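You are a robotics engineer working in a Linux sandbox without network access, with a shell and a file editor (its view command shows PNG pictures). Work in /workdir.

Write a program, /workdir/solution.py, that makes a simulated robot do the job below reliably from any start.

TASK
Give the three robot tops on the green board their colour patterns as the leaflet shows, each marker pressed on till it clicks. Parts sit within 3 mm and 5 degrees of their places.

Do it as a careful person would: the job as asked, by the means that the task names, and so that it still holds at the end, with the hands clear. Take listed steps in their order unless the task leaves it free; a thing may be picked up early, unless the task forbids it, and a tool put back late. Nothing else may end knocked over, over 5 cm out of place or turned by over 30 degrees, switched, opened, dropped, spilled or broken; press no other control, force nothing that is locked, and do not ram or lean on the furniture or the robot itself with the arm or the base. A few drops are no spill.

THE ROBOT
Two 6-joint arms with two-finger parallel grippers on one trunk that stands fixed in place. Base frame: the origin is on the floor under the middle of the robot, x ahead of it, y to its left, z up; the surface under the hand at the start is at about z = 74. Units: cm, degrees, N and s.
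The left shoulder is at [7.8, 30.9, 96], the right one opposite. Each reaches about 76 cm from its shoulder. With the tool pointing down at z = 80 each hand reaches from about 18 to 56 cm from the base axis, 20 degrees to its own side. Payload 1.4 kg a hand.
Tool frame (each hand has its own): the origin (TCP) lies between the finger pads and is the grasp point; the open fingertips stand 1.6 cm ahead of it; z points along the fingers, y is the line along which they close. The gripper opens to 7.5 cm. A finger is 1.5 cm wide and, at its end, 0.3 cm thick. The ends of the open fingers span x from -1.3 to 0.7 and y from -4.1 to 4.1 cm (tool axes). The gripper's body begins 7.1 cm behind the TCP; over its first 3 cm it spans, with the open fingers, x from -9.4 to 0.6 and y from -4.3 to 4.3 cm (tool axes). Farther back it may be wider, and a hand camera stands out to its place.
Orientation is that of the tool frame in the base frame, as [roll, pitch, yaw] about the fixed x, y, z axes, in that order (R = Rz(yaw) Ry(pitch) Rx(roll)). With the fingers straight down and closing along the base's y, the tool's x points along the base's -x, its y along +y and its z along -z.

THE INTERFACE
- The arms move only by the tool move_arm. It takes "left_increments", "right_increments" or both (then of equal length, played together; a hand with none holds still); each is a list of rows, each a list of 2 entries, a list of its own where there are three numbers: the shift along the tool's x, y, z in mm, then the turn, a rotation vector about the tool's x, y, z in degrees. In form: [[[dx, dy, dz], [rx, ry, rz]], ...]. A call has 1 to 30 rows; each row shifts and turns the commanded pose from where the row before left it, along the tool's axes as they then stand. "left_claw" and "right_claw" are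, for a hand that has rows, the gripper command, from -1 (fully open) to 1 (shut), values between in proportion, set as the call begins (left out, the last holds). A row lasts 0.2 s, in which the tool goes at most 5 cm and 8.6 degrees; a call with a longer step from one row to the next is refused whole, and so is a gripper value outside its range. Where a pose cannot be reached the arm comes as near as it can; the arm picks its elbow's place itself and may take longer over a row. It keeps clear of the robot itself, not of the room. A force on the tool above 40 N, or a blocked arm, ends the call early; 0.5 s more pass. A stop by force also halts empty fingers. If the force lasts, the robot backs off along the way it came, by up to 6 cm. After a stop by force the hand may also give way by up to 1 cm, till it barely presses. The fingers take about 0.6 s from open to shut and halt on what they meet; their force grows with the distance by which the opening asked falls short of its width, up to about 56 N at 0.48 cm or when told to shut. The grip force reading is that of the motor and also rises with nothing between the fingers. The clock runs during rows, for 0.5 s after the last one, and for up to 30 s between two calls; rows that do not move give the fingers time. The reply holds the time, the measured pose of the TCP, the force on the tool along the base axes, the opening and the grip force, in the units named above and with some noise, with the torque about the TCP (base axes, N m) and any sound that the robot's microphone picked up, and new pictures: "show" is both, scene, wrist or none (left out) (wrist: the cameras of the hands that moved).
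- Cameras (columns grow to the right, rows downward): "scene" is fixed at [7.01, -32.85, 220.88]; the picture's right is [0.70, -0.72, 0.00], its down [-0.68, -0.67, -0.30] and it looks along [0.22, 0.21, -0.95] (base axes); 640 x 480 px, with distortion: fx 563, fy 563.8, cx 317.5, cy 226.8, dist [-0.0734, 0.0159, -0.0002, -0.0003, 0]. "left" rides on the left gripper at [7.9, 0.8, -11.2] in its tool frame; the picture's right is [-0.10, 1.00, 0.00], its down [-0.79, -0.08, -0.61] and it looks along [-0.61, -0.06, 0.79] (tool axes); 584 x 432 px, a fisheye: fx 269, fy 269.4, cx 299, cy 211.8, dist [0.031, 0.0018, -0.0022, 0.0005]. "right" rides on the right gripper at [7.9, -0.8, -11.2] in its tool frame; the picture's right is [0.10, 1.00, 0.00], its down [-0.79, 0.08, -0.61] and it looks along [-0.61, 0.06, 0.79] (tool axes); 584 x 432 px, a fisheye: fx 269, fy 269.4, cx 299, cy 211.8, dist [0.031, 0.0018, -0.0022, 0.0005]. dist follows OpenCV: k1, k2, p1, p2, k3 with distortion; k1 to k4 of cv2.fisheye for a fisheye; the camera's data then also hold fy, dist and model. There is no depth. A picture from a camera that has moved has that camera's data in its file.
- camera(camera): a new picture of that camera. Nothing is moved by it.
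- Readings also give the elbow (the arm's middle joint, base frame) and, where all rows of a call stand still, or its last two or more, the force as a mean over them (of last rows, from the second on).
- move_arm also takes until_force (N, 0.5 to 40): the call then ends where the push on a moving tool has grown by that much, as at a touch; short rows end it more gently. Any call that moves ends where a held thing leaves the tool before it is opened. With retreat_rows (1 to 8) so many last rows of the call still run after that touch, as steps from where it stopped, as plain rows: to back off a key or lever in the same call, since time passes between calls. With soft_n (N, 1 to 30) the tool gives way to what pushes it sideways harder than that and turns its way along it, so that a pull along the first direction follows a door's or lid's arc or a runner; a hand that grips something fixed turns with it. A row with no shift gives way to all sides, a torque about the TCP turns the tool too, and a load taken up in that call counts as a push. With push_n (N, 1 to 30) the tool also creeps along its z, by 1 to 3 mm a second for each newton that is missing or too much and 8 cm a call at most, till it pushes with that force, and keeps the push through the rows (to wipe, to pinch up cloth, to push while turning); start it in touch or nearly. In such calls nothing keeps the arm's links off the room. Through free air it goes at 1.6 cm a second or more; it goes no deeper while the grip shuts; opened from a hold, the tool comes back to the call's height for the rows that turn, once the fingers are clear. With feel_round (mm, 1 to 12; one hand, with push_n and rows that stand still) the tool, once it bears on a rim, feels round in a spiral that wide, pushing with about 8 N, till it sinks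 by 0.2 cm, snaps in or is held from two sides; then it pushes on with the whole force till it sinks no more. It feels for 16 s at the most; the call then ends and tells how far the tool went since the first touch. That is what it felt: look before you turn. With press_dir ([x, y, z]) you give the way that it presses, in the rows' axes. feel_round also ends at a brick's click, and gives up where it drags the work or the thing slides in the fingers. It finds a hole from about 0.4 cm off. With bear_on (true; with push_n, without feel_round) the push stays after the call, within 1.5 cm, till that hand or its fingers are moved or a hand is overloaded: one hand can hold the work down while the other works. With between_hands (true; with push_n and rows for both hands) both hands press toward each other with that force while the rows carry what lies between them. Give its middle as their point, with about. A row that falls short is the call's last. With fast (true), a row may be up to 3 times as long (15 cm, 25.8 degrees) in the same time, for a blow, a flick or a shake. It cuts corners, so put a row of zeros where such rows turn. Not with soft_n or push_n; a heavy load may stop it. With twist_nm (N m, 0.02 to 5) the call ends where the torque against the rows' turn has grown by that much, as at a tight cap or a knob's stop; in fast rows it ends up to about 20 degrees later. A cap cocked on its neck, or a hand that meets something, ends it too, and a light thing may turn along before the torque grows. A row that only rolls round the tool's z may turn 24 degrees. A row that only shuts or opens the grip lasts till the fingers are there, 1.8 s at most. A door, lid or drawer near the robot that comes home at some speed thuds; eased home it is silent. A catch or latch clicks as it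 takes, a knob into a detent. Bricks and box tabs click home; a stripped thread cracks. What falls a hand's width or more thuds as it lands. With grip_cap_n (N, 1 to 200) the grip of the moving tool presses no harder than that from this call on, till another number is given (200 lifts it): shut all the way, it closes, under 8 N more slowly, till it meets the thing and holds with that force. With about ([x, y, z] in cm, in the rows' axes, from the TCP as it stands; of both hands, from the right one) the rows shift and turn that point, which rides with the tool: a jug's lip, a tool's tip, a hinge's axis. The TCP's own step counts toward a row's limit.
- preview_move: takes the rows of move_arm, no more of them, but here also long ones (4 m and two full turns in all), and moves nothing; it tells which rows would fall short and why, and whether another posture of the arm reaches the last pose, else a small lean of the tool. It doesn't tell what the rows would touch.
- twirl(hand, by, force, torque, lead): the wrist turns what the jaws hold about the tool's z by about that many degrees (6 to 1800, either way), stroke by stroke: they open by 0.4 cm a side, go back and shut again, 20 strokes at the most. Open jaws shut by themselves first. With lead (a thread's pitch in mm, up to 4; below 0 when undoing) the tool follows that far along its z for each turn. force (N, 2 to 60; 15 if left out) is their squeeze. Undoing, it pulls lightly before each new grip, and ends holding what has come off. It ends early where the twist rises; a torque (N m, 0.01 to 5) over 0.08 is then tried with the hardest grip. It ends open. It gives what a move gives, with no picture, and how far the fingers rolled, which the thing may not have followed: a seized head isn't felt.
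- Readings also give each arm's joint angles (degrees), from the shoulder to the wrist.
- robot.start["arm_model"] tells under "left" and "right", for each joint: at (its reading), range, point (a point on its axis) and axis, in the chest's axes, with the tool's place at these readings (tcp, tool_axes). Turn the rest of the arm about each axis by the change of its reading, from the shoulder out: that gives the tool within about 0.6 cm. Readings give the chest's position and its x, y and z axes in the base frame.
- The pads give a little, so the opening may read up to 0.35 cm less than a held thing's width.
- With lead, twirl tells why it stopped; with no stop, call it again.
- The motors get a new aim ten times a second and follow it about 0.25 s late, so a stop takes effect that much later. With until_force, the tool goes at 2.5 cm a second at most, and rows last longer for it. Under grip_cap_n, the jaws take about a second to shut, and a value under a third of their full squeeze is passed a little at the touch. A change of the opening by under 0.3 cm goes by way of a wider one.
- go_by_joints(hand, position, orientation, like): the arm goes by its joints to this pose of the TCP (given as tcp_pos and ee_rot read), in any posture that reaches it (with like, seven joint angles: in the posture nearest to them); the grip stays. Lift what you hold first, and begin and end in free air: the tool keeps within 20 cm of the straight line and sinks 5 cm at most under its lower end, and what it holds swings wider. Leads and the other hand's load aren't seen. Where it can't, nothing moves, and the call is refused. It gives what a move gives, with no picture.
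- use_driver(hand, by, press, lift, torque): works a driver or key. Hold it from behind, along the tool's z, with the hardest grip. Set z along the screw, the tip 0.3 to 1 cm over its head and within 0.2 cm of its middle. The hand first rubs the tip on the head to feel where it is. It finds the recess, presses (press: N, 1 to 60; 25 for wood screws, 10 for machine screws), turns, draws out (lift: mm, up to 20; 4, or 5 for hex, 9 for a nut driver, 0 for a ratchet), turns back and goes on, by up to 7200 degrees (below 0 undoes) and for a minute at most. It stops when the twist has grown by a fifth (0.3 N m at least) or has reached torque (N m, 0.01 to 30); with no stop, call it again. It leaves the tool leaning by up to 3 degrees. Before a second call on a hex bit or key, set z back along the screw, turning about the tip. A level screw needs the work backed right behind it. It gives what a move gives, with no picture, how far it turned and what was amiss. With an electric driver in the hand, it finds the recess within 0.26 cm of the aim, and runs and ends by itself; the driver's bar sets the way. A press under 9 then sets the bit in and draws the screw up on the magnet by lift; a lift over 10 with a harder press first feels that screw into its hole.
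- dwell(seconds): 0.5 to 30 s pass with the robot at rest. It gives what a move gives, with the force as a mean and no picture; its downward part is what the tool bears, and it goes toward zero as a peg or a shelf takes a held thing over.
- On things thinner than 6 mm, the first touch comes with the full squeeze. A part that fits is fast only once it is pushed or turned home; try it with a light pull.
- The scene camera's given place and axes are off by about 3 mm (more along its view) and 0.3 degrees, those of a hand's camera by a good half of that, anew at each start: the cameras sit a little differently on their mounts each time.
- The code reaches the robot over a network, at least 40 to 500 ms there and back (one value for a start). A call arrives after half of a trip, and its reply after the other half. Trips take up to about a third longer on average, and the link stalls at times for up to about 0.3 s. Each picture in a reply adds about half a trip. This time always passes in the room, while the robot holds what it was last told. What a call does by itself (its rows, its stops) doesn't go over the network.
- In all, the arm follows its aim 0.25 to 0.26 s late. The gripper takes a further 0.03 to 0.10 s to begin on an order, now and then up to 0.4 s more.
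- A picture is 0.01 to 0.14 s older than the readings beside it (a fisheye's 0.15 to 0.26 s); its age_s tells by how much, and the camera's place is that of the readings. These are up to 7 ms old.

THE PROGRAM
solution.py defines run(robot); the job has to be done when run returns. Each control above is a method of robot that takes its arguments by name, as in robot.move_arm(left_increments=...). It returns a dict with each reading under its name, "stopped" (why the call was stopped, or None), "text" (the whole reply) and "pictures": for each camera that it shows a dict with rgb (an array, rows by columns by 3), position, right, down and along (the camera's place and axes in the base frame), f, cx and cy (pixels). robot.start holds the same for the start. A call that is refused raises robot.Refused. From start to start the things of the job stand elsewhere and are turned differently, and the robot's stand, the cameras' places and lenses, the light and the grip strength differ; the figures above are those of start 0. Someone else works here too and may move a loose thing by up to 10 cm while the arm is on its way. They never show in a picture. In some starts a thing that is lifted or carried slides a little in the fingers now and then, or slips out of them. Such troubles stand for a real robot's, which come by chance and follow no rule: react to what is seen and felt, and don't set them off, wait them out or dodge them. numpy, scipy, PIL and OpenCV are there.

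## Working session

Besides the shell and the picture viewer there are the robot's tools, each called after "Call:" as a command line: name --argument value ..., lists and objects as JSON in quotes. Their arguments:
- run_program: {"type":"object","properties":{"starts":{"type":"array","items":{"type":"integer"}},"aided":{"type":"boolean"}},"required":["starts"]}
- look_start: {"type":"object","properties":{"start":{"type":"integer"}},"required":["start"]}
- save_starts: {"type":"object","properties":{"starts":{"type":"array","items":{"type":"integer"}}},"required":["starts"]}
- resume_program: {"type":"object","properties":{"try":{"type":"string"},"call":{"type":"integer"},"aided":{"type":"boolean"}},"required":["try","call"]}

Start 0 reads:
time_s: 0.0
left_tcp_pos: [28.36, 43.31, 97.63]
left_ee_rot: [-179.9, -1.0, -179.4]
left_wrist_force: [-0.3, -0.4, -0.3]
left_ft_torque: [-0.02, 0.04, 0.03]
left_gripper_width: 7.5
left_finger_force: 0.0
left_joint angles: [-26.4, 6.7, 0.0, 98.5, 75.7, 90.3, -25.7]
left_elbow: [10.8, 32.18, 122.19]
right_tcp_pos: [28.61, -17.07, 99.83]
right_ee_rot: [179.2, -0.1, -179.8]
right_wrist_force: [0.9, 0.0, 0.5]
right_ft_torque: [-0.02, 0.01, 0.01]
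right_gripper_width: 7.48
right_finger_force: 0.1
right_joint angles: [25.2, 5.8, 0.0, 94.4, 79.6, 89.3, 25.0]
right_elbow: [10.02, -27.74, 122.49]
chest position: [-0.01, 0.01, 96.0]
chest axes: [[1.0, 0.0, 0.0], [0.0, 1.0, 0.0], [0.0, 0.0, 1.0]]
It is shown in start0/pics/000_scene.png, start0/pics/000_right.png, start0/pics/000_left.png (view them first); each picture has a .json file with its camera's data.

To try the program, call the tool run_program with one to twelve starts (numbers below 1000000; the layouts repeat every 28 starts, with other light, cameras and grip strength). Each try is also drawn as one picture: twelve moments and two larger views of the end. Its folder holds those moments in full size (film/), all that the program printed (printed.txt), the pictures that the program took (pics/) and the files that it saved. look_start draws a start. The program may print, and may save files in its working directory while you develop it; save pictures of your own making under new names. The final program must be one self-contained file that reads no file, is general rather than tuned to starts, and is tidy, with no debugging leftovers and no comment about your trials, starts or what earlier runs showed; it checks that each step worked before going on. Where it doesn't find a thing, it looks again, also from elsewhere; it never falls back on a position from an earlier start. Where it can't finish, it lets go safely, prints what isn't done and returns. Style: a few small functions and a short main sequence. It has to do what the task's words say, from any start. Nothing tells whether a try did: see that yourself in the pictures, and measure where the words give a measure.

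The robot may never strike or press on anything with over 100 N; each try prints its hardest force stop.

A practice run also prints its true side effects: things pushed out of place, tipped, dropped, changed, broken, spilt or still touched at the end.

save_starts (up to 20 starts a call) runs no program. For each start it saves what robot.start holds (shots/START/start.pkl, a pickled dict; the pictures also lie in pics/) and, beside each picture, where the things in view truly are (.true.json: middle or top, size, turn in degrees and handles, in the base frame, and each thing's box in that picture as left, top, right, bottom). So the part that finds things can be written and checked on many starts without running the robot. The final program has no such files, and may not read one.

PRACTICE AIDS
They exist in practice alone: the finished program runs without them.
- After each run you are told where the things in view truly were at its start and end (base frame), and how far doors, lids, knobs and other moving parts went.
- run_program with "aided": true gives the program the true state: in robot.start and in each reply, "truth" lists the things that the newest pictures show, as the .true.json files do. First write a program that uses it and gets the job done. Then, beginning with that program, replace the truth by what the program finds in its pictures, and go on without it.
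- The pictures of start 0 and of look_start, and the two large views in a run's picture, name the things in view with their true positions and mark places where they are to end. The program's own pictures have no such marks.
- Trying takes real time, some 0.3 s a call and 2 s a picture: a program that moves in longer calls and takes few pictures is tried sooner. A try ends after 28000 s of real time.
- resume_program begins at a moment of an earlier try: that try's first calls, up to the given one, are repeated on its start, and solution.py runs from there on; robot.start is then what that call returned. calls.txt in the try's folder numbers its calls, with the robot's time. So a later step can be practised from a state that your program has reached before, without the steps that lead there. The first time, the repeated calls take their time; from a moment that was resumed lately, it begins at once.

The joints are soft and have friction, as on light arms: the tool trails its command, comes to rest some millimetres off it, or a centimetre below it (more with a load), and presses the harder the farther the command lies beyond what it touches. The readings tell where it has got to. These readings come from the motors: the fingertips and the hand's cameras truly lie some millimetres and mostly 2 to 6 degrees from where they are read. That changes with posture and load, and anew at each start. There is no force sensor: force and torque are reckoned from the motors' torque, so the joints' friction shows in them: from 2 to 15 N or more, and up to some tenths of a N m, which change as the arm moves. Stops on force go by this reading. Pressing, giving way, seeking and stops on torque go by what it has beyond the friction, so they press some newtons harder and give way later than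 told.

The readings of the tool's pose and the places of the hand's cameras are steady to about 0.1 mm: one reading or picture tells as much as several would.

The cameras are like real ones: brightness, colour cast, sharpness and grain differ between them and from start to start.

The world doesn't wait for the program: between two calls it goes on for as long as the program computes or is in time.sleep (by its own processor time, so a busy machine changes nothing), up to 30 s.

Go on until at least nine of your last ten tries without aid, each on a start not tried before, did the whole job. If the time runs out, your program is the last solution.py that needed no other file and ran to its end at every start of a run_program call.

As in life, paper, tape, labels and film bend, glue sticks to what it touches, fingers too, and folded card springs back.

```bash
cd /workdir; ls -laR . | head -50; cat start0/pics/*.json; nproc; free -g; python -V
```

```text
.:
total 16
drwxr-xr-x  4 agent agent 4096 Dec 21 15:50 .
drwxr-xr-x 22 root  root  4096 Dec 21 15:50 ..
drwxr-xr-x  2 agent agent 4096 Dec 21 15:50 pics
drwxr-xr-x  3 agent agent 4096 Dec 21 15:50 start0

./pics:
total 8
drwxr-xr-x 2 agent agent 4096 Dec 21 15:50 .
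drwxr-xr-x 4 agent agent 4096 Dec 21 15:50 ..

./start0:
total 12
drwxr-xr-x 3 agent agent 4096 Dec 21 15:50 .
drwxr-xr-x 4 agent agent 4096 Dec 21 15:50 ..
drwxr-xr-x 2 agent agent 4096 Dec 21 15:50 pics

./start0/pics:
total 1052
drwxr-xr-x 2 agent agent   4096 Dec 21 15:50 .
drwxr-xr-x 3 agent agent   4096 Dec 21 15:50 ..
-rw-r--r-- 1 agent agent    272 Jan  1  1970 000_left.json
-rw-r--r-- 1 agent agent 323011 Jan  1  1970 000_left.png
-rw-r--r-- 1 agent agent    270 Jan  1  1970 000_right.json
-rw-r--r-- 1 agent agent 302097 Jan  1  1970 000_right.png
-rw-r--r-- 1 agent agent    275 Jan  1  1970 000_scene.json
-rw-r--r-- 1 agent agent 426492 Jan  1  1970 000_scene.png
{"position": [20.71, 44.06, 108.92], "right": [0.0878, 0.9961, -0.0031], "down": [0.7991, -0.0685, 0.5972], "along": [0.5948, -0.0549, -0.802], "f": 269.0, "cx": 299.0, "cy": 211.8, "fy": 269.4, "dist": [0.031, 0.0018, -0.0022, 0.0005], "model": "fisheye", "age_s": 0.193}{"position": [20.76, -18.0, 111.09], "right": [-0.0997, 0.995, 0.0137], "down": [0.7883, 0.0707, 0.6113], "along": [0.6072, 0.0717, -0.7913], "f": 269.0, "cx": 299.0, "cy": 211.8, "fy": 269.4, "dist": [0.031, 0.0018, -0.0022, 0.0005], "model": "fisheye", "age_s": 0.188}{"position": [7.01, -32.85, 220.88], "right": [0.6976, -0.7165, 0.0], "down": [-0.6831, -0.665, -0.3019], "along": [0.2163, 0.2106, -0.9533], "f": 563.0, "cx": 317.5, "cy": 226.8, "fy": 563.8, "dist": [-0.0734, 0.0159, -0.0002, -0.0003, 0], "model": "radial", "age_s": 0.091}2
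               total        used        free      shared  buff/cache   available
Mem:               3           0           3           0           0           3
Swap:              0           0           0
Python 3.13.15
```

View /workdir/start0/pics/000_scene.png

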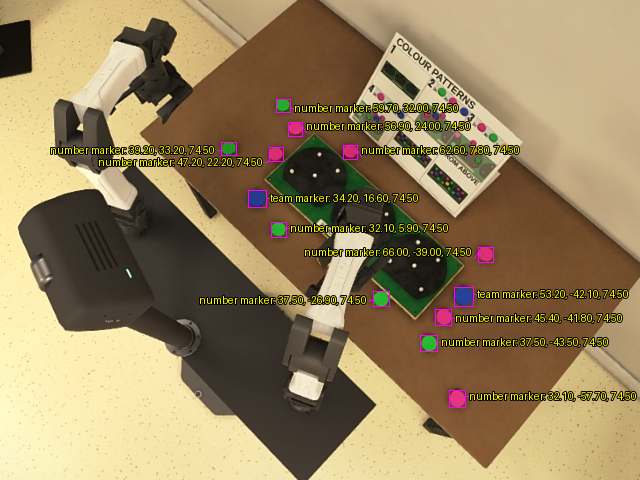

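View /workdir/start0/pics/000_right.png

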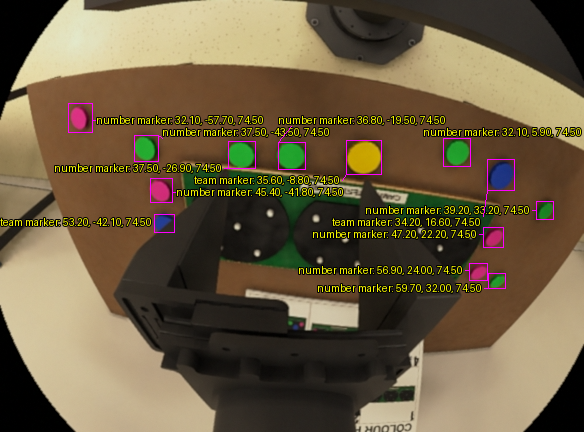

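View /workdir/start0/pics/000_left.png

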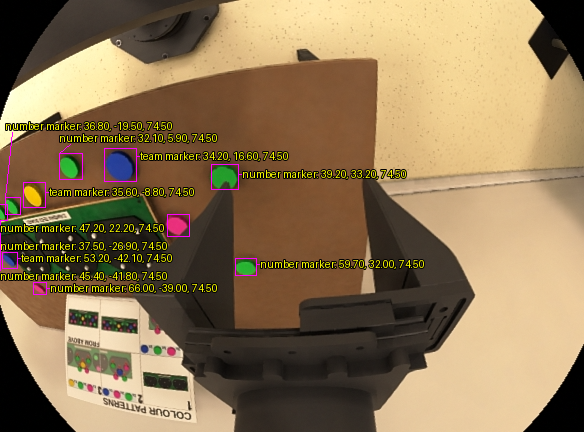

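Call:
save_starts --starts '[0,1,2,3,4,5,6,7,8,9,10,11,12,13]'

```text
shots/0: start.pkl, pics/000_scene.true.json, pics/000_right.true.json, pics/000_left.true.json
shots/1: start.pkl, pics/000_scene.true.json, pics/000_right.true.json, pics/000_left.true.json
shots/2: start.pkl, pics/000_scene.true.json, pics/000_right.true.json, pics/000_left.true.json
shots/3: start.pkl, pics/000_scene.true.json, pics/000_right.true.json, pics/000_left.true.json
shots/4: start.pkl, pics/000_scene.true.json, pics/000_right.true.json, pics/000_left.true.json
shots/5: start.pkl, pics/000_scene.true.json, pics/000_right.true.json, pics/000_left.true.json
shots/6: start.pkl, pics/000_scene.true.json, pics/000_right.true.json, pics/000_left.true.json
shots/7: start.pkl, pics/000_scene.true.json, pics/000_right.true.json, pics/000_left.true.json
shots/8: start.pkl, pics/000_scene.true.json, pics/000_right.true.json, pics/000_left.true.json
shots/9: start.pkl, pics/000_scene.true.json, pics/000_right.true.json, pics/000_left.true.json
shots/10: start.pkl, pics/000_scene.true.json, pics/000_right.true.json, pics/000_left.true.json
shots/11: start.pkl, pics/000_scene.true.json, pics/000_right.true.json, pics/000_left.true.json
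shots/12: start.pkl, pics/000_scene.true.json, pics/000_right.true.json, pics/000_left.true.json
shots/13: start.pkl, pics/000_scene.true.json, pics/000_right.true.json, pics/000_left.true.json
```

Call:
look_start --start 1

```text
time_s: 0.0
left_tcp_pos: [35.66, 17.38, 95.95]
left_ee_rot: [179.6, 0.8, 179.7]
left_wrist_force: [-0.2, 0.8, -0.4]
left_ft_torque: [-0.01, -0.05, 0.01]
left_gripper_width: 7.47
left_finger_force: 0.1
left_joint angles: [20.6, 19.6, 0.0, 86.0, 73.8, 90.6, 20.3]
left_elbow: [16.23, 26.23, 120.98]
right_tcp_pos: [30.14, -14.23, 95.89]
right_ee_rot: [179.3, -0.1, -179.7]
right_wrist_force: [-0.5, -0.2, 0.2]
right_ft_torque: [-0.01, -0.01, 0.02]
right_gripper_width: 7.47
right_finger_force: 0.2
right_joint angles: [28.6, 11.7, 0.0, 96.5, 71.6, 89.3, 28.3]
right_elbow: [12.63, -26.29, 121.65]
chest position: [-0.0, 0.01, 95.99]
chest axes: [[1.0, 0.0, 0.0], [0.0, 1.0, 0.0], [0.0, 0.0, 1.0]]
pictures: runs/002_start1/pics/000_scene.png, runs/002_start1/pics/000_right.png, runs/002_start1/pics/000_left.png
```

Call:
save_starts --starts '[14,15,16,17,18,19,20,21,22,23,24,25,26,27]'

```text
shots/14: start.pkl, pics/000_scene.true.json, pics/000_right.true.json, pics/000_left.true.json
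shots/15: start.pkl, pics/000_scene.true.json, pics/000_right.true.json, pics/000_left.true.json
shots/16: start.pkl, pics/000_scene.true.json, pics/000_right.true.json, pics/000_left.true.json
shots/17: start.pkl, pics/000_scene.true.json, pics/000_right.true.json, pics/000_left.true.json
shots/18: start.pkl, pics/000_scene.true.json, pics/000_right.true.json, pics/000_left.true.json
shots/19: start.pkl, pics/000_scene.true.json, pics/000_right.true.json, pics/000_left.true.json
shots/20: start.pkl, pics/000_scene.true.json, pics/000_right.true.json, pics/000_left.true.json
shots/21: start.pkl, pics/000_scene.true.json, pics/000_right.true.json, pics/000_left.true.json
shots/22: start.pkl, pics/000_scene.true.json, pics/000_right.true.json, pics/000_left.true.json
shots/23: start.pkl, pics/000_scene.true.json, pics/000_right.true.json, pics/000_left.true.json
shots/24: start.pkl, pics/000_scene.true.json, pics/000_right.true.json, pics/000_left.true.json
shots/25: start.pkl, pics/000_scene.true.json, pics/000_right.true.json, pics/000_left.true.json
shots/26: start.pkl, pics/000_scene.true.json, pics/000_right.true.json, pics/000_left.true.json
shots/27: start.pkl, pics/000_scene.true.json, pics/000_right.true.json, pics/000_left.true.json
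```

```bash
cd /workdir; ls shots/0 shots/0/pics; cat shots/0/pics/000_scene.true.json; echo; python -c "
import pickle
s=pickle.load(open('shots/0/start.pkl','rb'))
for k,v in s.items():
    if k!='pictures': print(k,':',v)
for k,v in s['pictures'].items(): print(k,{a:(b if a!='rgb' else b.shape) for a,b in v.items()})
"; pip list 2>/dev/null
```

```text
shots/0:
pics
start.pkl

shots/0/pics:
000_left.json
000_left.png
000_left.true.json
000_right.json
000_right.png
000_right.true.json
000_scene.json
000_scene.png
000_scene.true.json
{"time_s": 0.0, "things": [{"name": "team marker", "centre": [53.2, -42.1, 74.5], "size": [5.0, 5.0, 1.0], "yaw": -161.0, "tilt": 0, "foot_top_z": [74.0, 75.0], "box": [454, 287, 473, 306]}, {"name": "number marker", "centre": [56.9, 24.0, 74.5], "size": [4.0, 4.0, 1.0], "yaw": -93.0, "tilt": 0, "foot_top_z": [74.0, 75.0], "box": [288, 122, 302, 136]}, {"name": "number marker", "centre": [37.5, -26.9, 74.5], "size": [4.0, 4.0, 1.0], "yaw": 98.0, "tilt": 0, "foot_top_z": [74.0, 75.0], "box": [373, 291, 389, 306]}, {"name": "number marker", "centre": [59.7, 32.0, 74.5], "size": [4.0, 4.0, 1.0], "yaw": 24.0, "tilt": 0, "foot_top_z": [74.0, 75.0], "box": [276, 99, 290, 112]}, {"name": "number marker", "centre": [45.4, -41.8, 74.5], "size": [4.0, 4.0, 1.0], "yaw": -48.0, "tilt": 0, "foot_top_z": [74.0, 75.0], "box": [435, 309, 451, 325]}, {"name": "team marker", "centre": [35.6, -8.8, 74.5], "size": [5.0, 5.0, 1.0], "yaw": -75.0, "tilt": 0, "foot_top_z": [74.0, 75.0]}, {"name": "number marker", "centre": [32.1, 5.9, 74.5], "size": [4.0, 4.0, 1.0], "yaw": -42.0, "tilt": 0, "foot_top_z": [74.0, 75.0], "box": [271, 222, 286, 237]}, {"name": "number marker", "centre": [37.5, -43.5, 74.5], "size": [4.0, 4.0, 1.0], "yaw": 116.0, "tilt": 0, "foot_top_z":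 [74.0, 75.0], "box": [420, 335, 437, 351]}, {"name": "number marker", "centre": [62.6, 7.8, 74.5], "size": [4.0, 4.0, 1.0], "yaw": -57.0, "tilt": 0, "foot_top_z": [74.0, 75.0], "box": [343, 145, 357, 159]}, {"name": "number marker", "centre": [39.2, 33.2, 74.5], "size": [4.0, 4.0, 1.0], "yaw": -177.0, "tilt": 0, "foot_top_z": [74.0, 75.0], "box": [221, 142, 236, 155]}, {"name": "team marker", "centre": [34.2, 16.6, 74.5], "size": [5.0, 5.0, 1.0], "yaw": 41.0, "tilt": 0, "foot_top_z": [74.0, 75.0], "box": [248, 190, 266, 207]}, {"name": "number marker", "centre": [36.8, -19.5, 74.5], "size": [4.0, 4.0, 1.0], "yaw": -27.0, "tilt": 0, "foot_top_z": [74.0, 75.0]}, {"name": "number marker", "centre": [32.1, -57.7, 74.5], "size": [4.0, 4.0, 1.0], "yaw": 1.0, "tilt": 0, "foot_top_z": [74.0, 75.0], "box": [449, 390, 465, 407]}, {"name": "number marker", "centre": [47.2, 22.2, 74.5], "size": [4.0, 4.0, 1.0], "yaw": -76.0, "tilt": 0, "foot_top_z": [74.0, 75.0], "box": [269, 147, 283, 161]}, {"name": "number marker", "centre": [66.0, -39.0, 74.5], "size": [4.0, 4.0, 1.0], "yaw": 48.0, "tilt": 0, "foot_top_z": [74.0, 75.0], "box": [478, 247, 493, 262]}]}
stopped : None
text : time_s: 0.0
left_tcp_pos: [28.36, 43.31, 97.63]
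left_ee_rot: [-179.9, -1.0, -179.4]
left_wrist_force: [-0.3, -0.4, -0.3]
left_ft_torque: [-0.02, 0.04, 0.03]
left_gripper_width: 7.5
left_finger_force: 0.0
left_joint angles: [-26.4, 6.7, 0.0, 98.5, 75.7, 90.3, -25.7]
left_elbow: [10.8, 32.18, 122.19]
right_tcp_pos: [28.61, -17.07, 99.83]
right_ee_rot: [179.2, -0.1, -179.8]
right_wrist_force: [0.9, 0.0, 0.5]
right_ft_torque: [-0.02, 0.01, 0.01]
right_gripper_width: 7.48
right_finger_force: 0.1
right_joint angles: [25.2, 5.8, 0.0, 94.4, 79.6, 89.3, 25.0]
right_elbow: [10.02, -27.74, 122.49]
chest position: [-0.01, 0.01, 96.0]
chest axes: [[1.0, 0.0, 0.0], [0.0, 1.0, 0.0], [0.0, 0.0, 1.0]]
time_s : 0.0
left_tcp_pos : [28.36, 43.31, 97.63]
left_ee_rot : [-179.9, -1.0, -179.4]
left_wrist_force : [-0.3, -0.4, -0.3]
left_ft_torque : [-0.02, 0.04, 0.03]
left_gripper_width : 7.5
left_finger_force : 0.0
left_joint angles : [-26.4, 6.7, 0.0, 98.5, 75.7, 90.3, -25.7]
left_elbow : [10.8, 32.18, 122.19]
right_tcp_pos : [28.61, -17.07, 99.83]
right_ee_rot : [179.2, -0.1, -179.8]
right_wrist_force : [0.9, 0.0, 0.5]
right_ft_torque : [-0.02, 0.01, 0.01]
right_gripper_width : 7.48
right_finger_force : 0.1
right_joint angles : [25.2, 5.8, 0.0, 94.4, 79.6, 89.3, 25.0]
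right_elbow : [10.02, -27.74, 122.49]
chest position : [-0.01, 0.01, 96.0]
chest axes : [[1.0, 0.0, 0.0], [0.0, 1.0, 0.0], [0.0, 0.0, 1.0]]
arm_model : {'left': {'at': [-26.36, 6.68, 0.0, 98.54, 75.69, 90.35, -25.74], 'range': [[-148.0, 173.0], [-88.0, 118.0], [0.0, 0.0], [2.0, 175.0], [-88.0, 88.0], [2.0, 178.0], [-118.0, 118.0]], 'point': [[6.0, 30.0, -4.09], [7.79, 30.89, 0.0], [7.79, 30.89, 0.0], [10.55, 32.25, 26.22], [33.14, 43.44, 25.58], [36.57, 45.15, 18.12], [32.97, 43.39, 14.65]], 'axis': [[0.0, 0.0, -1.0], [-0.444, 0.8961, 0.0], [0.0, 0.0, 0.0], [-0.444, 0.8961, 0.0], [-0.444, 0.8961, 0.0], [0.8959, 0.4439, -0.0159], [0.017, 0.0016, 0.9999]], 'slides': [False, False, False, False, False, False, False], 'tcp': [28.35, 43.32, 1.63], 'tool_axes': [[-0.9998, -0.0107, 0.017], [-0.0107, 0.9999, -0.0014], [-0.017, -0.0016, -0.9999]]}, 'right': {'at': [25.18, 5.76, 0.0, 94.39, 79.57, 89.28, 25.01], 'range': [[-148.0, 173.0], [-88.0, 118.0], [0.0, 0.0], [2.0, 175.0], [-88.0, 88.0], [2.0, 178.0], [-118.0, 118.0]], 'point': [[6.0, -30.0, -4.09], [7.81, -29.15, 0.0], [7.81, -29.15, 0.0], [10.21, -28.02, 26.27], [32.99, -17.31, 27.85], [36.6, -15.61, 20.47], [33.02, -17.25, 16.93]], 'axis': [[0.0, 0.0, 1.0], [-0.4255, 0.905, 0.0], [0.0, 0.0, 0.0], [-0.4255, 0.905, 0.0], [-0.4255, 0.905, 0.0], [-0.905, -0.4255, -0.0049], [-0.001, 0.0135, -0.9999]], 'slides': [False, False, False, False, False, False, False], 'tcp': [28.61, -17.08, 3.83], 'tool_axes': [[-1.0, -0.003, 0.0009], [-0.0029, 0.9999, 0.0135], [-0.001, 0.0135, -0.9999]]}}
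scene {'position': array([  7.01, -32.85, 220.88]), 'right': array([ 0.6976, -0.7165,  0.    ]), 'down': array([-0.6831, -0.665 , -0.3019]), 'along': array([ 0.2163,  0.2106, -0.9533]), 'f': 563.0, 'cx': 317.5, 'cy': 226.8, 'fy': 563.8, 'dist': array([-0.0734,  0.0159, -0.0002, -0.0003,  0.    ]), 'model': 'radial', 'age_s': 0.091, 'rgb': (480, 640, 3)}
right {'position': array([ 20.76, -18.  , 111.09]), 'right': array([-0.0997,  0.995 ,  0.0137]), 'down': array([0.7883, 0.0707, 0.6113]), 'along': array([ 0.6072,  0.0717, -0.7913]), 'f': 269.0, 'cx': 299.0, 'cy': 211.8, 'fy': 269.4, 'dist': array([ 0.031 ,  0.0018, -0.0022,  0.0005]), 'model': 'fisheye', 'age_s': 0.188, 'rgb': (432, 584, 3)}
left {'position': array([ 20.71,  44.06, 108.92]), 'right': array([ 0.0878,  0.9961, -0.0031]), 'down': array([ 0.7991, -0.0685,  0.5972]), 'along': array([ 0.5948, -0.0549, -0.802 ]), 'f': 269.0, 'cx': 299.0, 'cy': 211.8, 'fy': 269.4, 'dist': array([ 0.031 ,  0.0018, -0.0022,  0.0005]), 'model': 'fisheye', 'age_s': 0.193, 'rgb': (432, 584, 3)}
```

View /workdir/runs/002_start1/pics/000_scene.png

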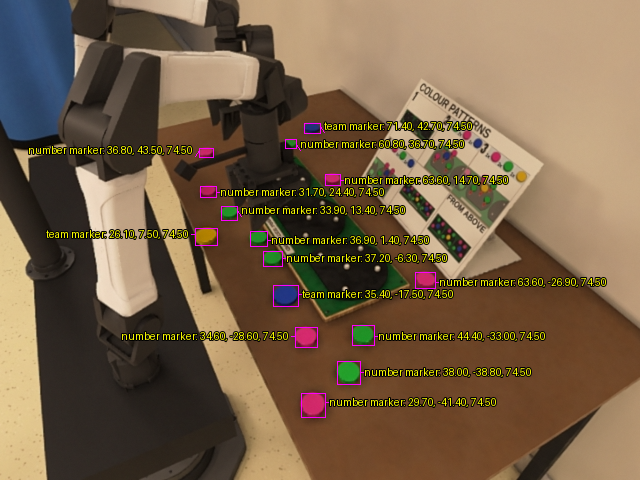

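```bash
cd /workdir; mkdir -p tmp; cat > sheet.py <<'E'
import sys, cv2, numpy as np
def sheet(files,out,cols,scale=1.0,labels=None):
    ims=[cv2.imread(f) if isinstance(f,str) else f for f in files]
    ims=[cv2.resize(i,None,fx=scale,fy=scale,interpolation=cv2.INTER_AREA if scale<1 else cv2.INTER_CUBIC) for i in ims]
    h=max(i.shape[0] for i in ims); w=max(i.shape[1] for i in ims)
    rows=(len(ims)+cols-1)//cols
    S=np.zeros((rows*h,cols*w,3),np.uint8)
    for k,i in enumerate(ims):
        i=i.copy()
        cv2.putText(i,str(labels[k]) if labels else str(k),(5,18),0,0.55,(0,255,255),2)
        S[k//cols*h:k//cols*h+i.shape[0],k%cols*w:k%cols*w+i.shape[1]]=i
    cv2.imwrite(out,S)
if __name__=='__main__':
    sheet(sys.argv[4:],sys.argv[1],int(sys.argv[2]),float(sys.argv[3]),[f.split('/')[-1][:-4] for f in sys.argv[4:]])
E
python -c "
from sheet import sheet
sheet([f'shots/{i}/pics/000_scene.png' for i in range(0,12)],'tmp/a.png',4,0.75,list(range(0,12)))
sheet([f'shots/{i}/pics/000_scene.png' for i in range(12,28)],'tmp/b.png',4,0.75,list(range(12,28)))
import pickle,json,numpy as np
for i in range(28):
    s=pickle.load(open(f'shots/{i}/start.pkl','rb'))
    p=s['pictures']['scene']
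    t=json.load(open(f'shots/{i}/pics/000_scene.true.json'))['things']
    c=np.array([x['centre'] for x in t])
    print(i,p['position'],p['f'],p['rgb'].shape,s['left_tcp_pos'],s['right_tcp_pos'],len(t),sum(x['name']=='team marker' for x in t),c.min(0),c.max(0),set(x['name'] for x in t)-{'team marker','number marker'}, s['chest position'])
"
```

```text
0 [  7.01 -32.85 220.88] 563.0 (480, 640, 3) [28.36, 43.31, 97.63] [28.61, -17.07, 99.83] 15 3 [ 32.1 -57.7  74.5] [66.  33.2 74.5] set() [-0.01, 0.01, 96.0]
1 [ 12.54 -76.64 147.  ] 466.7 (480, 640, 3) [35.66, 17.38, 95.95] [30.14, -14.23, 95.89] 15 3 [ 26.1 -41.4  74.5] [71.4 43.5 74.5] set() [-0.0, 0.01, 95.99]
2 [  1.3   16.89 219.35] 622.7 (480, 640, 3) [29.11, 26.72, 98.64] [30.39, -38.57, 95.7] 15 3 [ 27.6 -36.7  74.5] [76.6 50.6 74.5] set() [-0.01, -0.02, 96.0]
3 [ 30.72 -87.8  159.91] 453.0 (480, 640, 3) [27.9, 43.95, 95.67] [33.79, -20.41, 97.98] 15 3 [ 29.7 -60.   74.5] [73.3 30.7 87.3] {'leaflet'} [-0.01, -0.01, 96.0]
4 [ 21.25 -16.71 184.94] 543.5 (480, 640, 3) [31.53, 10.3, 95.94] [28.8, -56.14, 96.12] 15 3 [ 25.6 -50.9  74.5] [58.6 31.  74.5] set() [-0.01, -0.01, 95.99]
5 [-23.08 -93.89 223.96] 622.7 (480, 640, 3) [31.11, 24.42, 101.62] [27.14, -2.22, 95.92] 15 3 [ 28.1 -47.3  74.5] [71.  51.  74.5] set() [-0.0, 0.01, 95.99]
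6 [ 23.38  25.39 185.06] 441.5 (480, 640, 3) [28.0, 18.0, 101.74] [28.92, -41.71, 95.51] 15 3 [ 34.4 -35.7  74.5] [64.1 48.6 74.5] set() [-0.01, -0.01, 96.01]
7 [ 21.52  92.36 109.16] 574.8 (480, 640, 3) [31.5, 10.38, 95.9] [31.75, -23.3, 95.81] 16 3 [ 21.2 -47.8  74.5] [69.8 37.1 87.3] {'leaflet'} [0.0, 0.0, 95.99]
8 [  7.6    9.88 185.67] 564.6 (480, 640, 3) [26.75, 4.41, 100.19] [32.63, -22.13, 95.85] 16 3 [ 18.8 -50.6  74.5] [67.9 37.9 87.3] {'leaflet'} [-0.0, -0.01, 96.01]
9 [ 17.71   4.26 187.98] 494.2 (480, 640, 3) [27.99, 43.44, 95.7] [28.37, -17.62, 100.12] 15 3 [ 24.9 -42.2  74.5] [58.  36.1 74.5] set() [-0.02, 0.01, 96.01]
10 [ 21.84  22.95 181.67] 433.3 (480, 640, 3) [30.53, 13.1, 100.13] [25.74, -46.98, 95.7] 15 3 [ 28.4 -56.5  74.5] [65.7 34.3 74.5] set() [0.0, -0.0, 96.01]
11 [ 19.1  -68.42 157.52] 505.8 (480, 640, 3) [33.48, 21.14, 95.86] [26.84, -5.6, 95.81] 15 3 [ 25.  -36.3  74.5] [62.7 52.2 74.5] set() [0.0, -0.01, 96.0]
12 [ 10.46  26.87 185.65] 557.9 (480, 640, 3) [29.41, 26.14, 95.78] [29.57, -40.36, 95.71] 15 3 [ 33.  -40.   74.5] [64.  49.8 74.5] set() [-0.0, -0.0, 96.01]
13 [-10.67  17.55 218.78] 622.7 (480, 640, 3) [33.6, 21.07, 98.41] [30.27, -13.82, 101.42] 16 3 [ 18.8 -45.8  74.5] [70.3 41.  87.3] {'leaflet'} [0.0, 0.01, 96.0]
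14 [ 11.91  68.9  142.02] 526.3 (480, 640, 3) [25.8, 9.56, 100.24] [35.47, -17.1, 95.87] 16 3 [ 24.9 -50.   74.5] [75.1 36.9 87.3] {'leaflet'} [0.01, -0.01, 96.01]
15 [ 11.58 135.1  177.45] 622.7 (480, 640, 3) [27.24, 1.67, 96.08] [34.44, -27.57, 95.84] 16 3 [ 25.  -50.8  74.5] [72.3 27.7 87.3] {'leaflet'} [-0.0, 0.0, 96.0]
16 [-85.05 111.   227.59] 622.7 (480, 640, 3) [27.02, 4.31, 95.92] [19.55, -52.3, 98.56] 14 3 [ 26.6 -56.9  74.5] [60.6 29.9 74.5] set() [0.01, -0.0, 96.0]
17 [ 18.04 -26.62 185.85] 373.0 (480, 640, 3) [27.65, 44.02, 95.69] [29.66, -15.23, 98.44] 15 3 [ 25.4 -48.   74.5] [67.2 42.8 74.5] set() [0.01, -0.01, 96.01]
18 [-52.65 -88.94 220.  ] 622.7 (480, 640, 3) [31.59, 10.1, 95.92] [30.58, -12.89, 95.92] 16 3 [ 18.2 -45.2  74.5] [69.5 46.3 87.3] {'leaflet'} [-0.01, -0.02, 96.0]
19 [  3.75 -46.66 210.67] 615.7 (480, 640, 3) [26.16, 7.41, 99.96] [33.38, -21.05, 95.88] 16 3 [ 24.1 -48.2  74.5] [75.7 27.5 87.3] {'leaflet'} [0.0, 0.02, 95.99]
20 [  1.88 -39.02 216.65] 622.7 (480, 640, 3) [35.06, 18.28, 95.91] [32.11, -9.01, 95.92] 16 3 [ 24.7 -44.5  74.5] [74.5 43.6 87.3] {'leaflet'} [0.02, 0.02, 96.01]
21 [-34.27 -77.19 233.35] 622.7 (480, 640, 3) [31.39, 11.07, 98.48] [35.36, -17.16, 95.94] 16 3 [ 23.  -45.1  74.5] [74.4 40.7 87.3] {'leaflet'} [0.01, 0.01, 95.99]
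22 [ 17.46 -88.98 144.78] 542.5 (480, 640, 3) [27.24, 2.63, 95.9] [31.99, -22.98, 95.82] 16 3 [ 19.8 -54.   74.5] [69.1 34.2 87.3] {'leaflet'} [-0.03, -0.0, 96.03]
23 [  0.64 -42.41 220.65] 622.7 (480, 640, 3) [29.79, 39.78, 95.72] [30.53, -25.01, 95.78] 15 3 [ 28.2 -56.3  74.5] [71.4 35.1 74.5] set() [-0.01, 0.01, 95.99]
24 [ 11.22 -21.43 183.95] 575.8 (480, 640, 3) [30.99, 11.75, 95.94] [24.44, -48.36, 99.9] 15 3 [ 29.7 -53.1  74.5] [66.9 34.7 74.5] set() [-0.01, -0.02, 95.99]
25 [  7.14  -3.81 186.63] 498.7 (480, 640, 3) [32.58, 22.46, 100.56] [28.91, -41.78, 95.56] 15 3 [ 19.9 -41.   74.5] [60.  41.3 74.5] set() [-0.0, 0.0, 96.01]
26 [ 21.97  98.3  174.82] 622.7 (480, 640, 3) [25.35, 9.74, 101.73] [30.62, -13.26, 95.9] 15 3 [ 29.4 -46.8  74.5] [64.8 42.2 74.5] set() [0.0, 0.02, 96.0]
27 [  6.42  21.92 186.  ] 484.1 (480, 640, 3) [31.83, 9.5, 95.99] [30.96, -24.44, 98.93] 15 3 [ 28.2 -46.9  74.5] [71.3 41.1 74.5] set() [-0.01, -0.01, 95.99]
```

View /workdir/tmp/a.png

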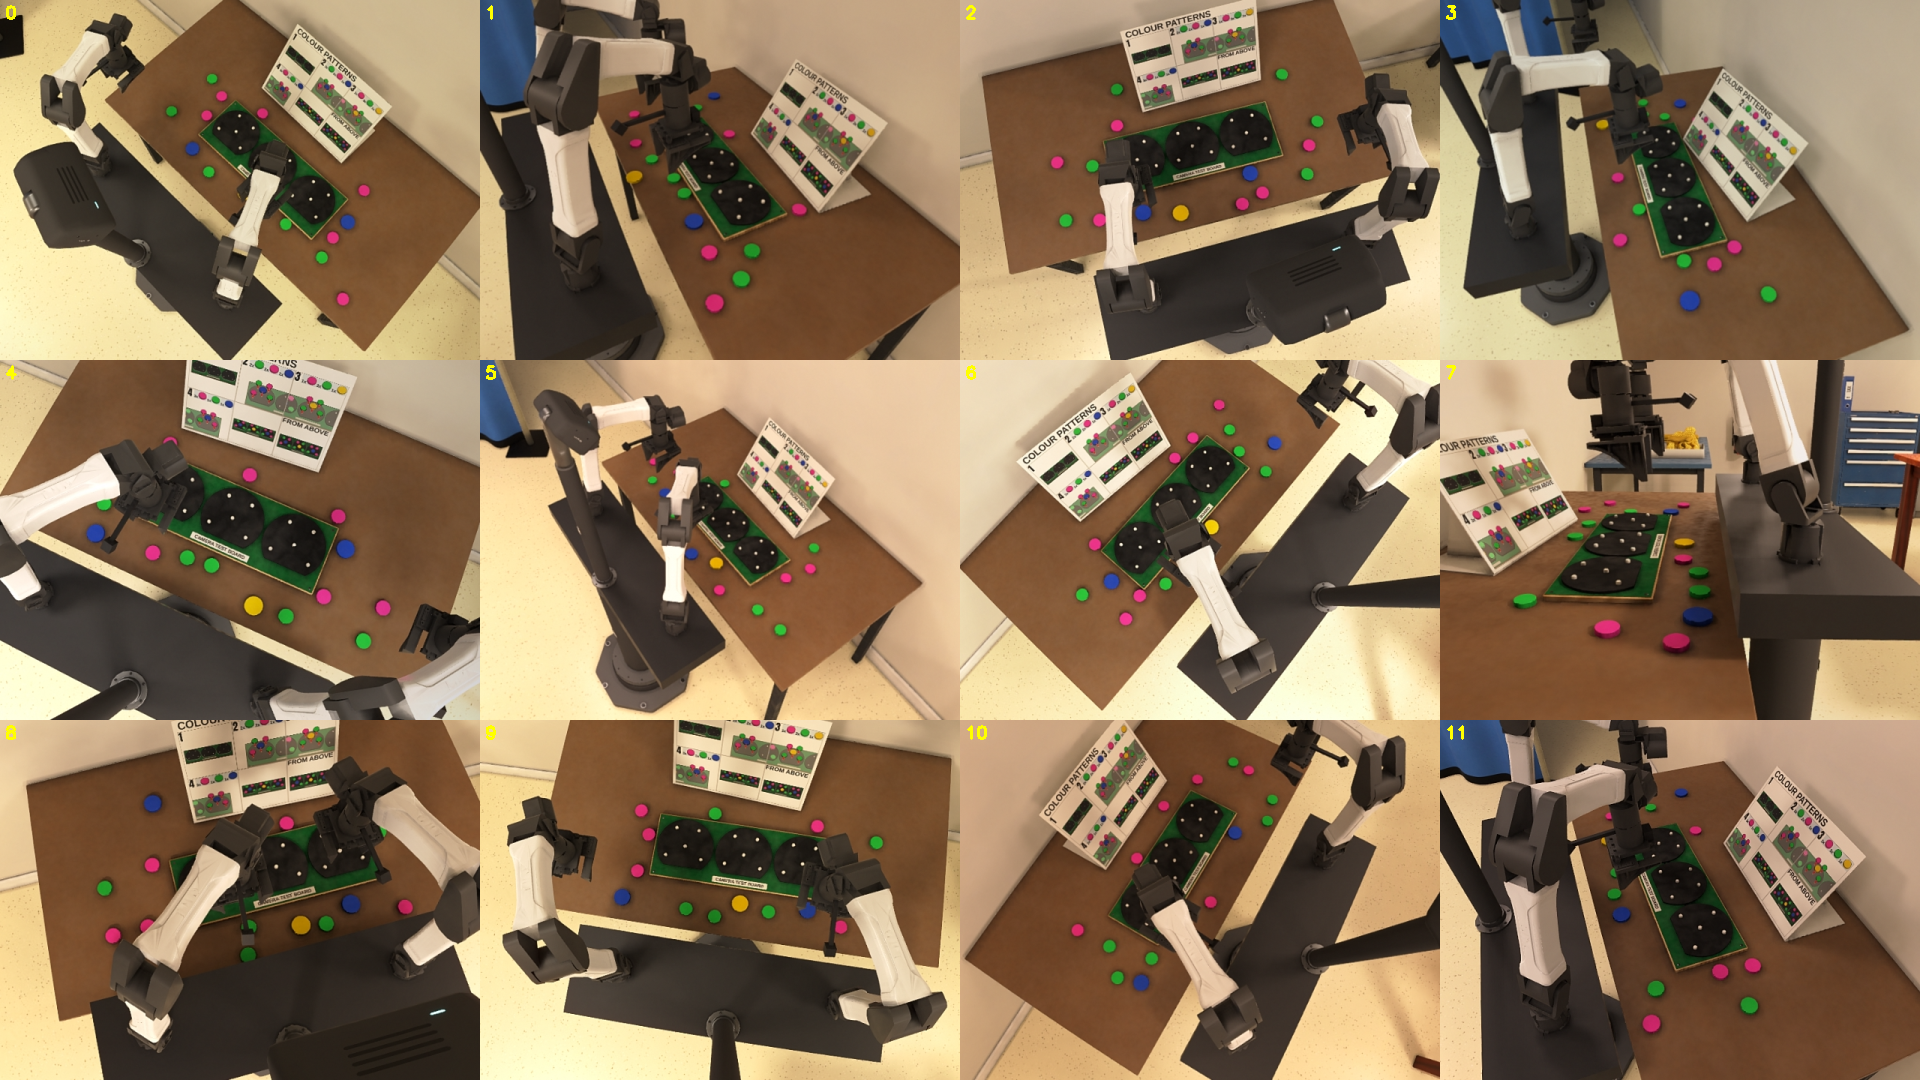

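View /workdir/tmp/b.png

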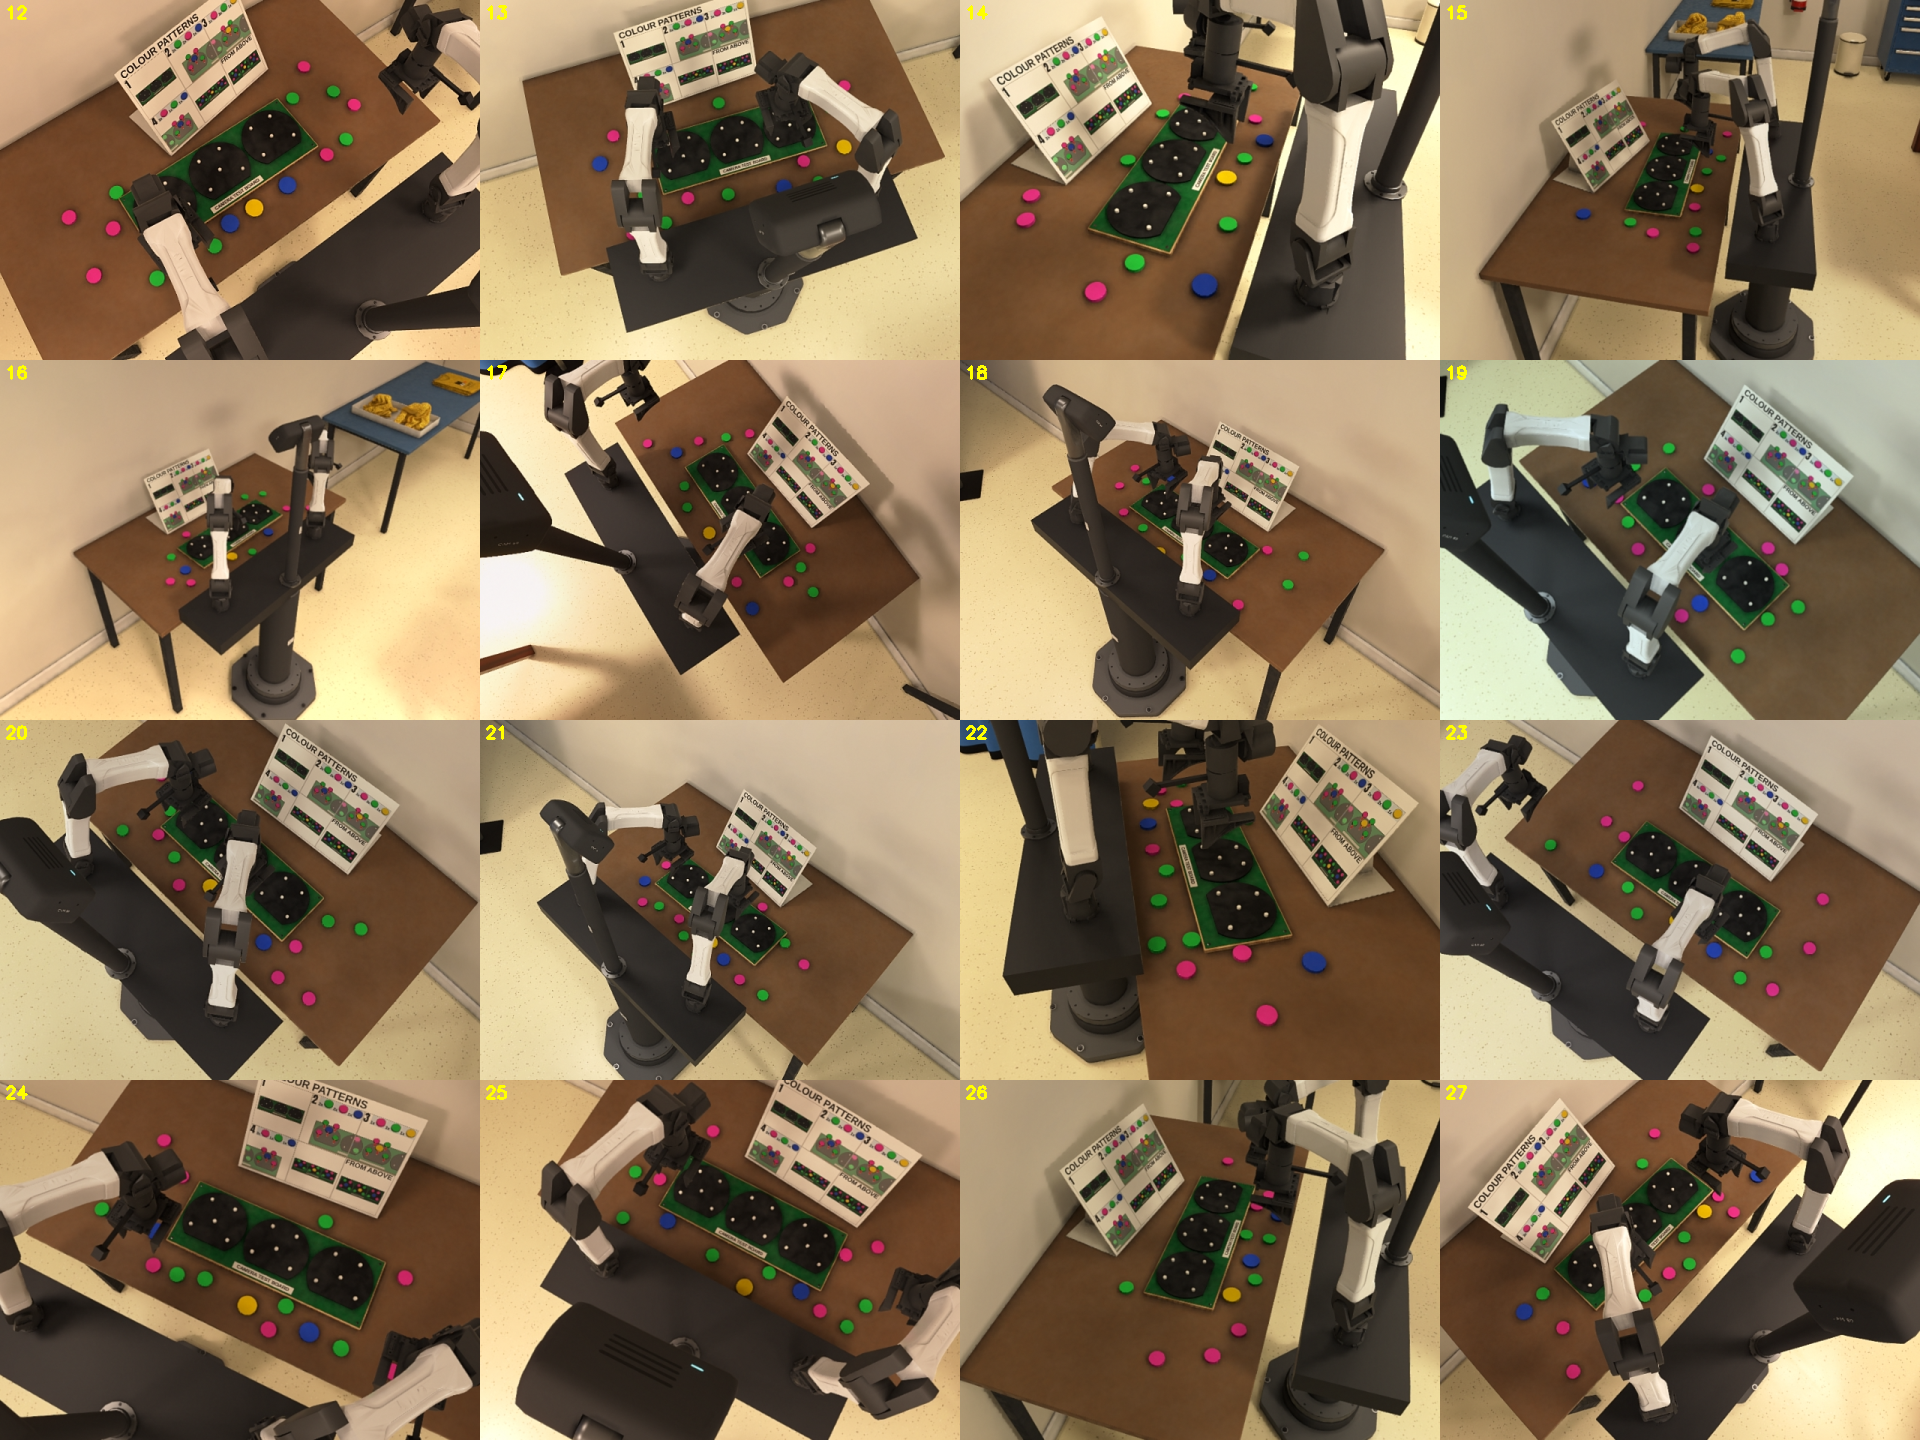

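```bash
cd /workdir; python -c "
import cv2,json,numpy as np
from sheet import sheet
ims=[]
for i,b in [(2,(200,0,410,160)),(22,(390,0,620,260)),(14,(30,20,260,260)),(24,(310,0,610,200))]:
    im=cv2.imread(f'shots/{i}/pics/000_scene.png')[b[1]:b[3],b[0]:b[2]]
    ims.append(cv2.resize(im,None,fx=3.2,fy=3.2,interpolation=cv2.INTER_CUBIC))
sheet(ims,'tmp/a.png',2)
for i in (3,7,8,13,14):
  print([t for t in json.load(open(f'shots/{i}/pics/000_scene.true.json'))['things'] if t['name']=='leaflet'])
import glob
names=set()
for f in glob.glob('shots/*/pics/*.true.json'):
    names|={t['name'] for t in json.load(open(f))['things']}
print(names)
"
```

```text
[{'name': 'leaflet', 'centre': [73.3, -14.7, 87.3], 'size': [42.0, 19.3, 26.5], 'yaw': -79.0, 'tilt': 0, 'foot_top_z': [74.0, 100.5], 'box': [324, 91, 491, 296]}]
[{'name': 'leaflet', 'centre': [69.8, -8.7, 87.3], 'size': [42.0, 19.3, 26.5], 'yaw': -99.0, 'tilt': 0, 'foot_top_z': [74.0, 100.5], 'box': [-24, 91, 184, 289]}]
[{'name': 'leaflet', 'centre': [67.6, -11.6, 87.3], 'size': [42.0, 19.3, 26.5], 'yaw': -92.0, 'tilt': 0, 'foot_top_z': [74.0, 100.5], 'box': [227, -35, 456, 138]}]
[{'name': 'leaflet', 'centre': [70.3, 2.9, 87.3], 'size': [42.0, 19.3, 26.5], 'yaw': -86.0, 'tilt': 0, 'foot_top_z': [74.0, 100.5], 'box': [177, -14, 368, 140]}]
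[{'name': 'leaflet', 'centre': [75.1, -9.0, 87.3], 'size': [42.0, 19.3, 26.5], 'yaw': -96.0, 'tilt': 0, 'foot_top_z': [74.0, 100.5], 'box': [37, 21, 256, 247]}]
{'team marker', 'leaflet', 'number marker'}
```

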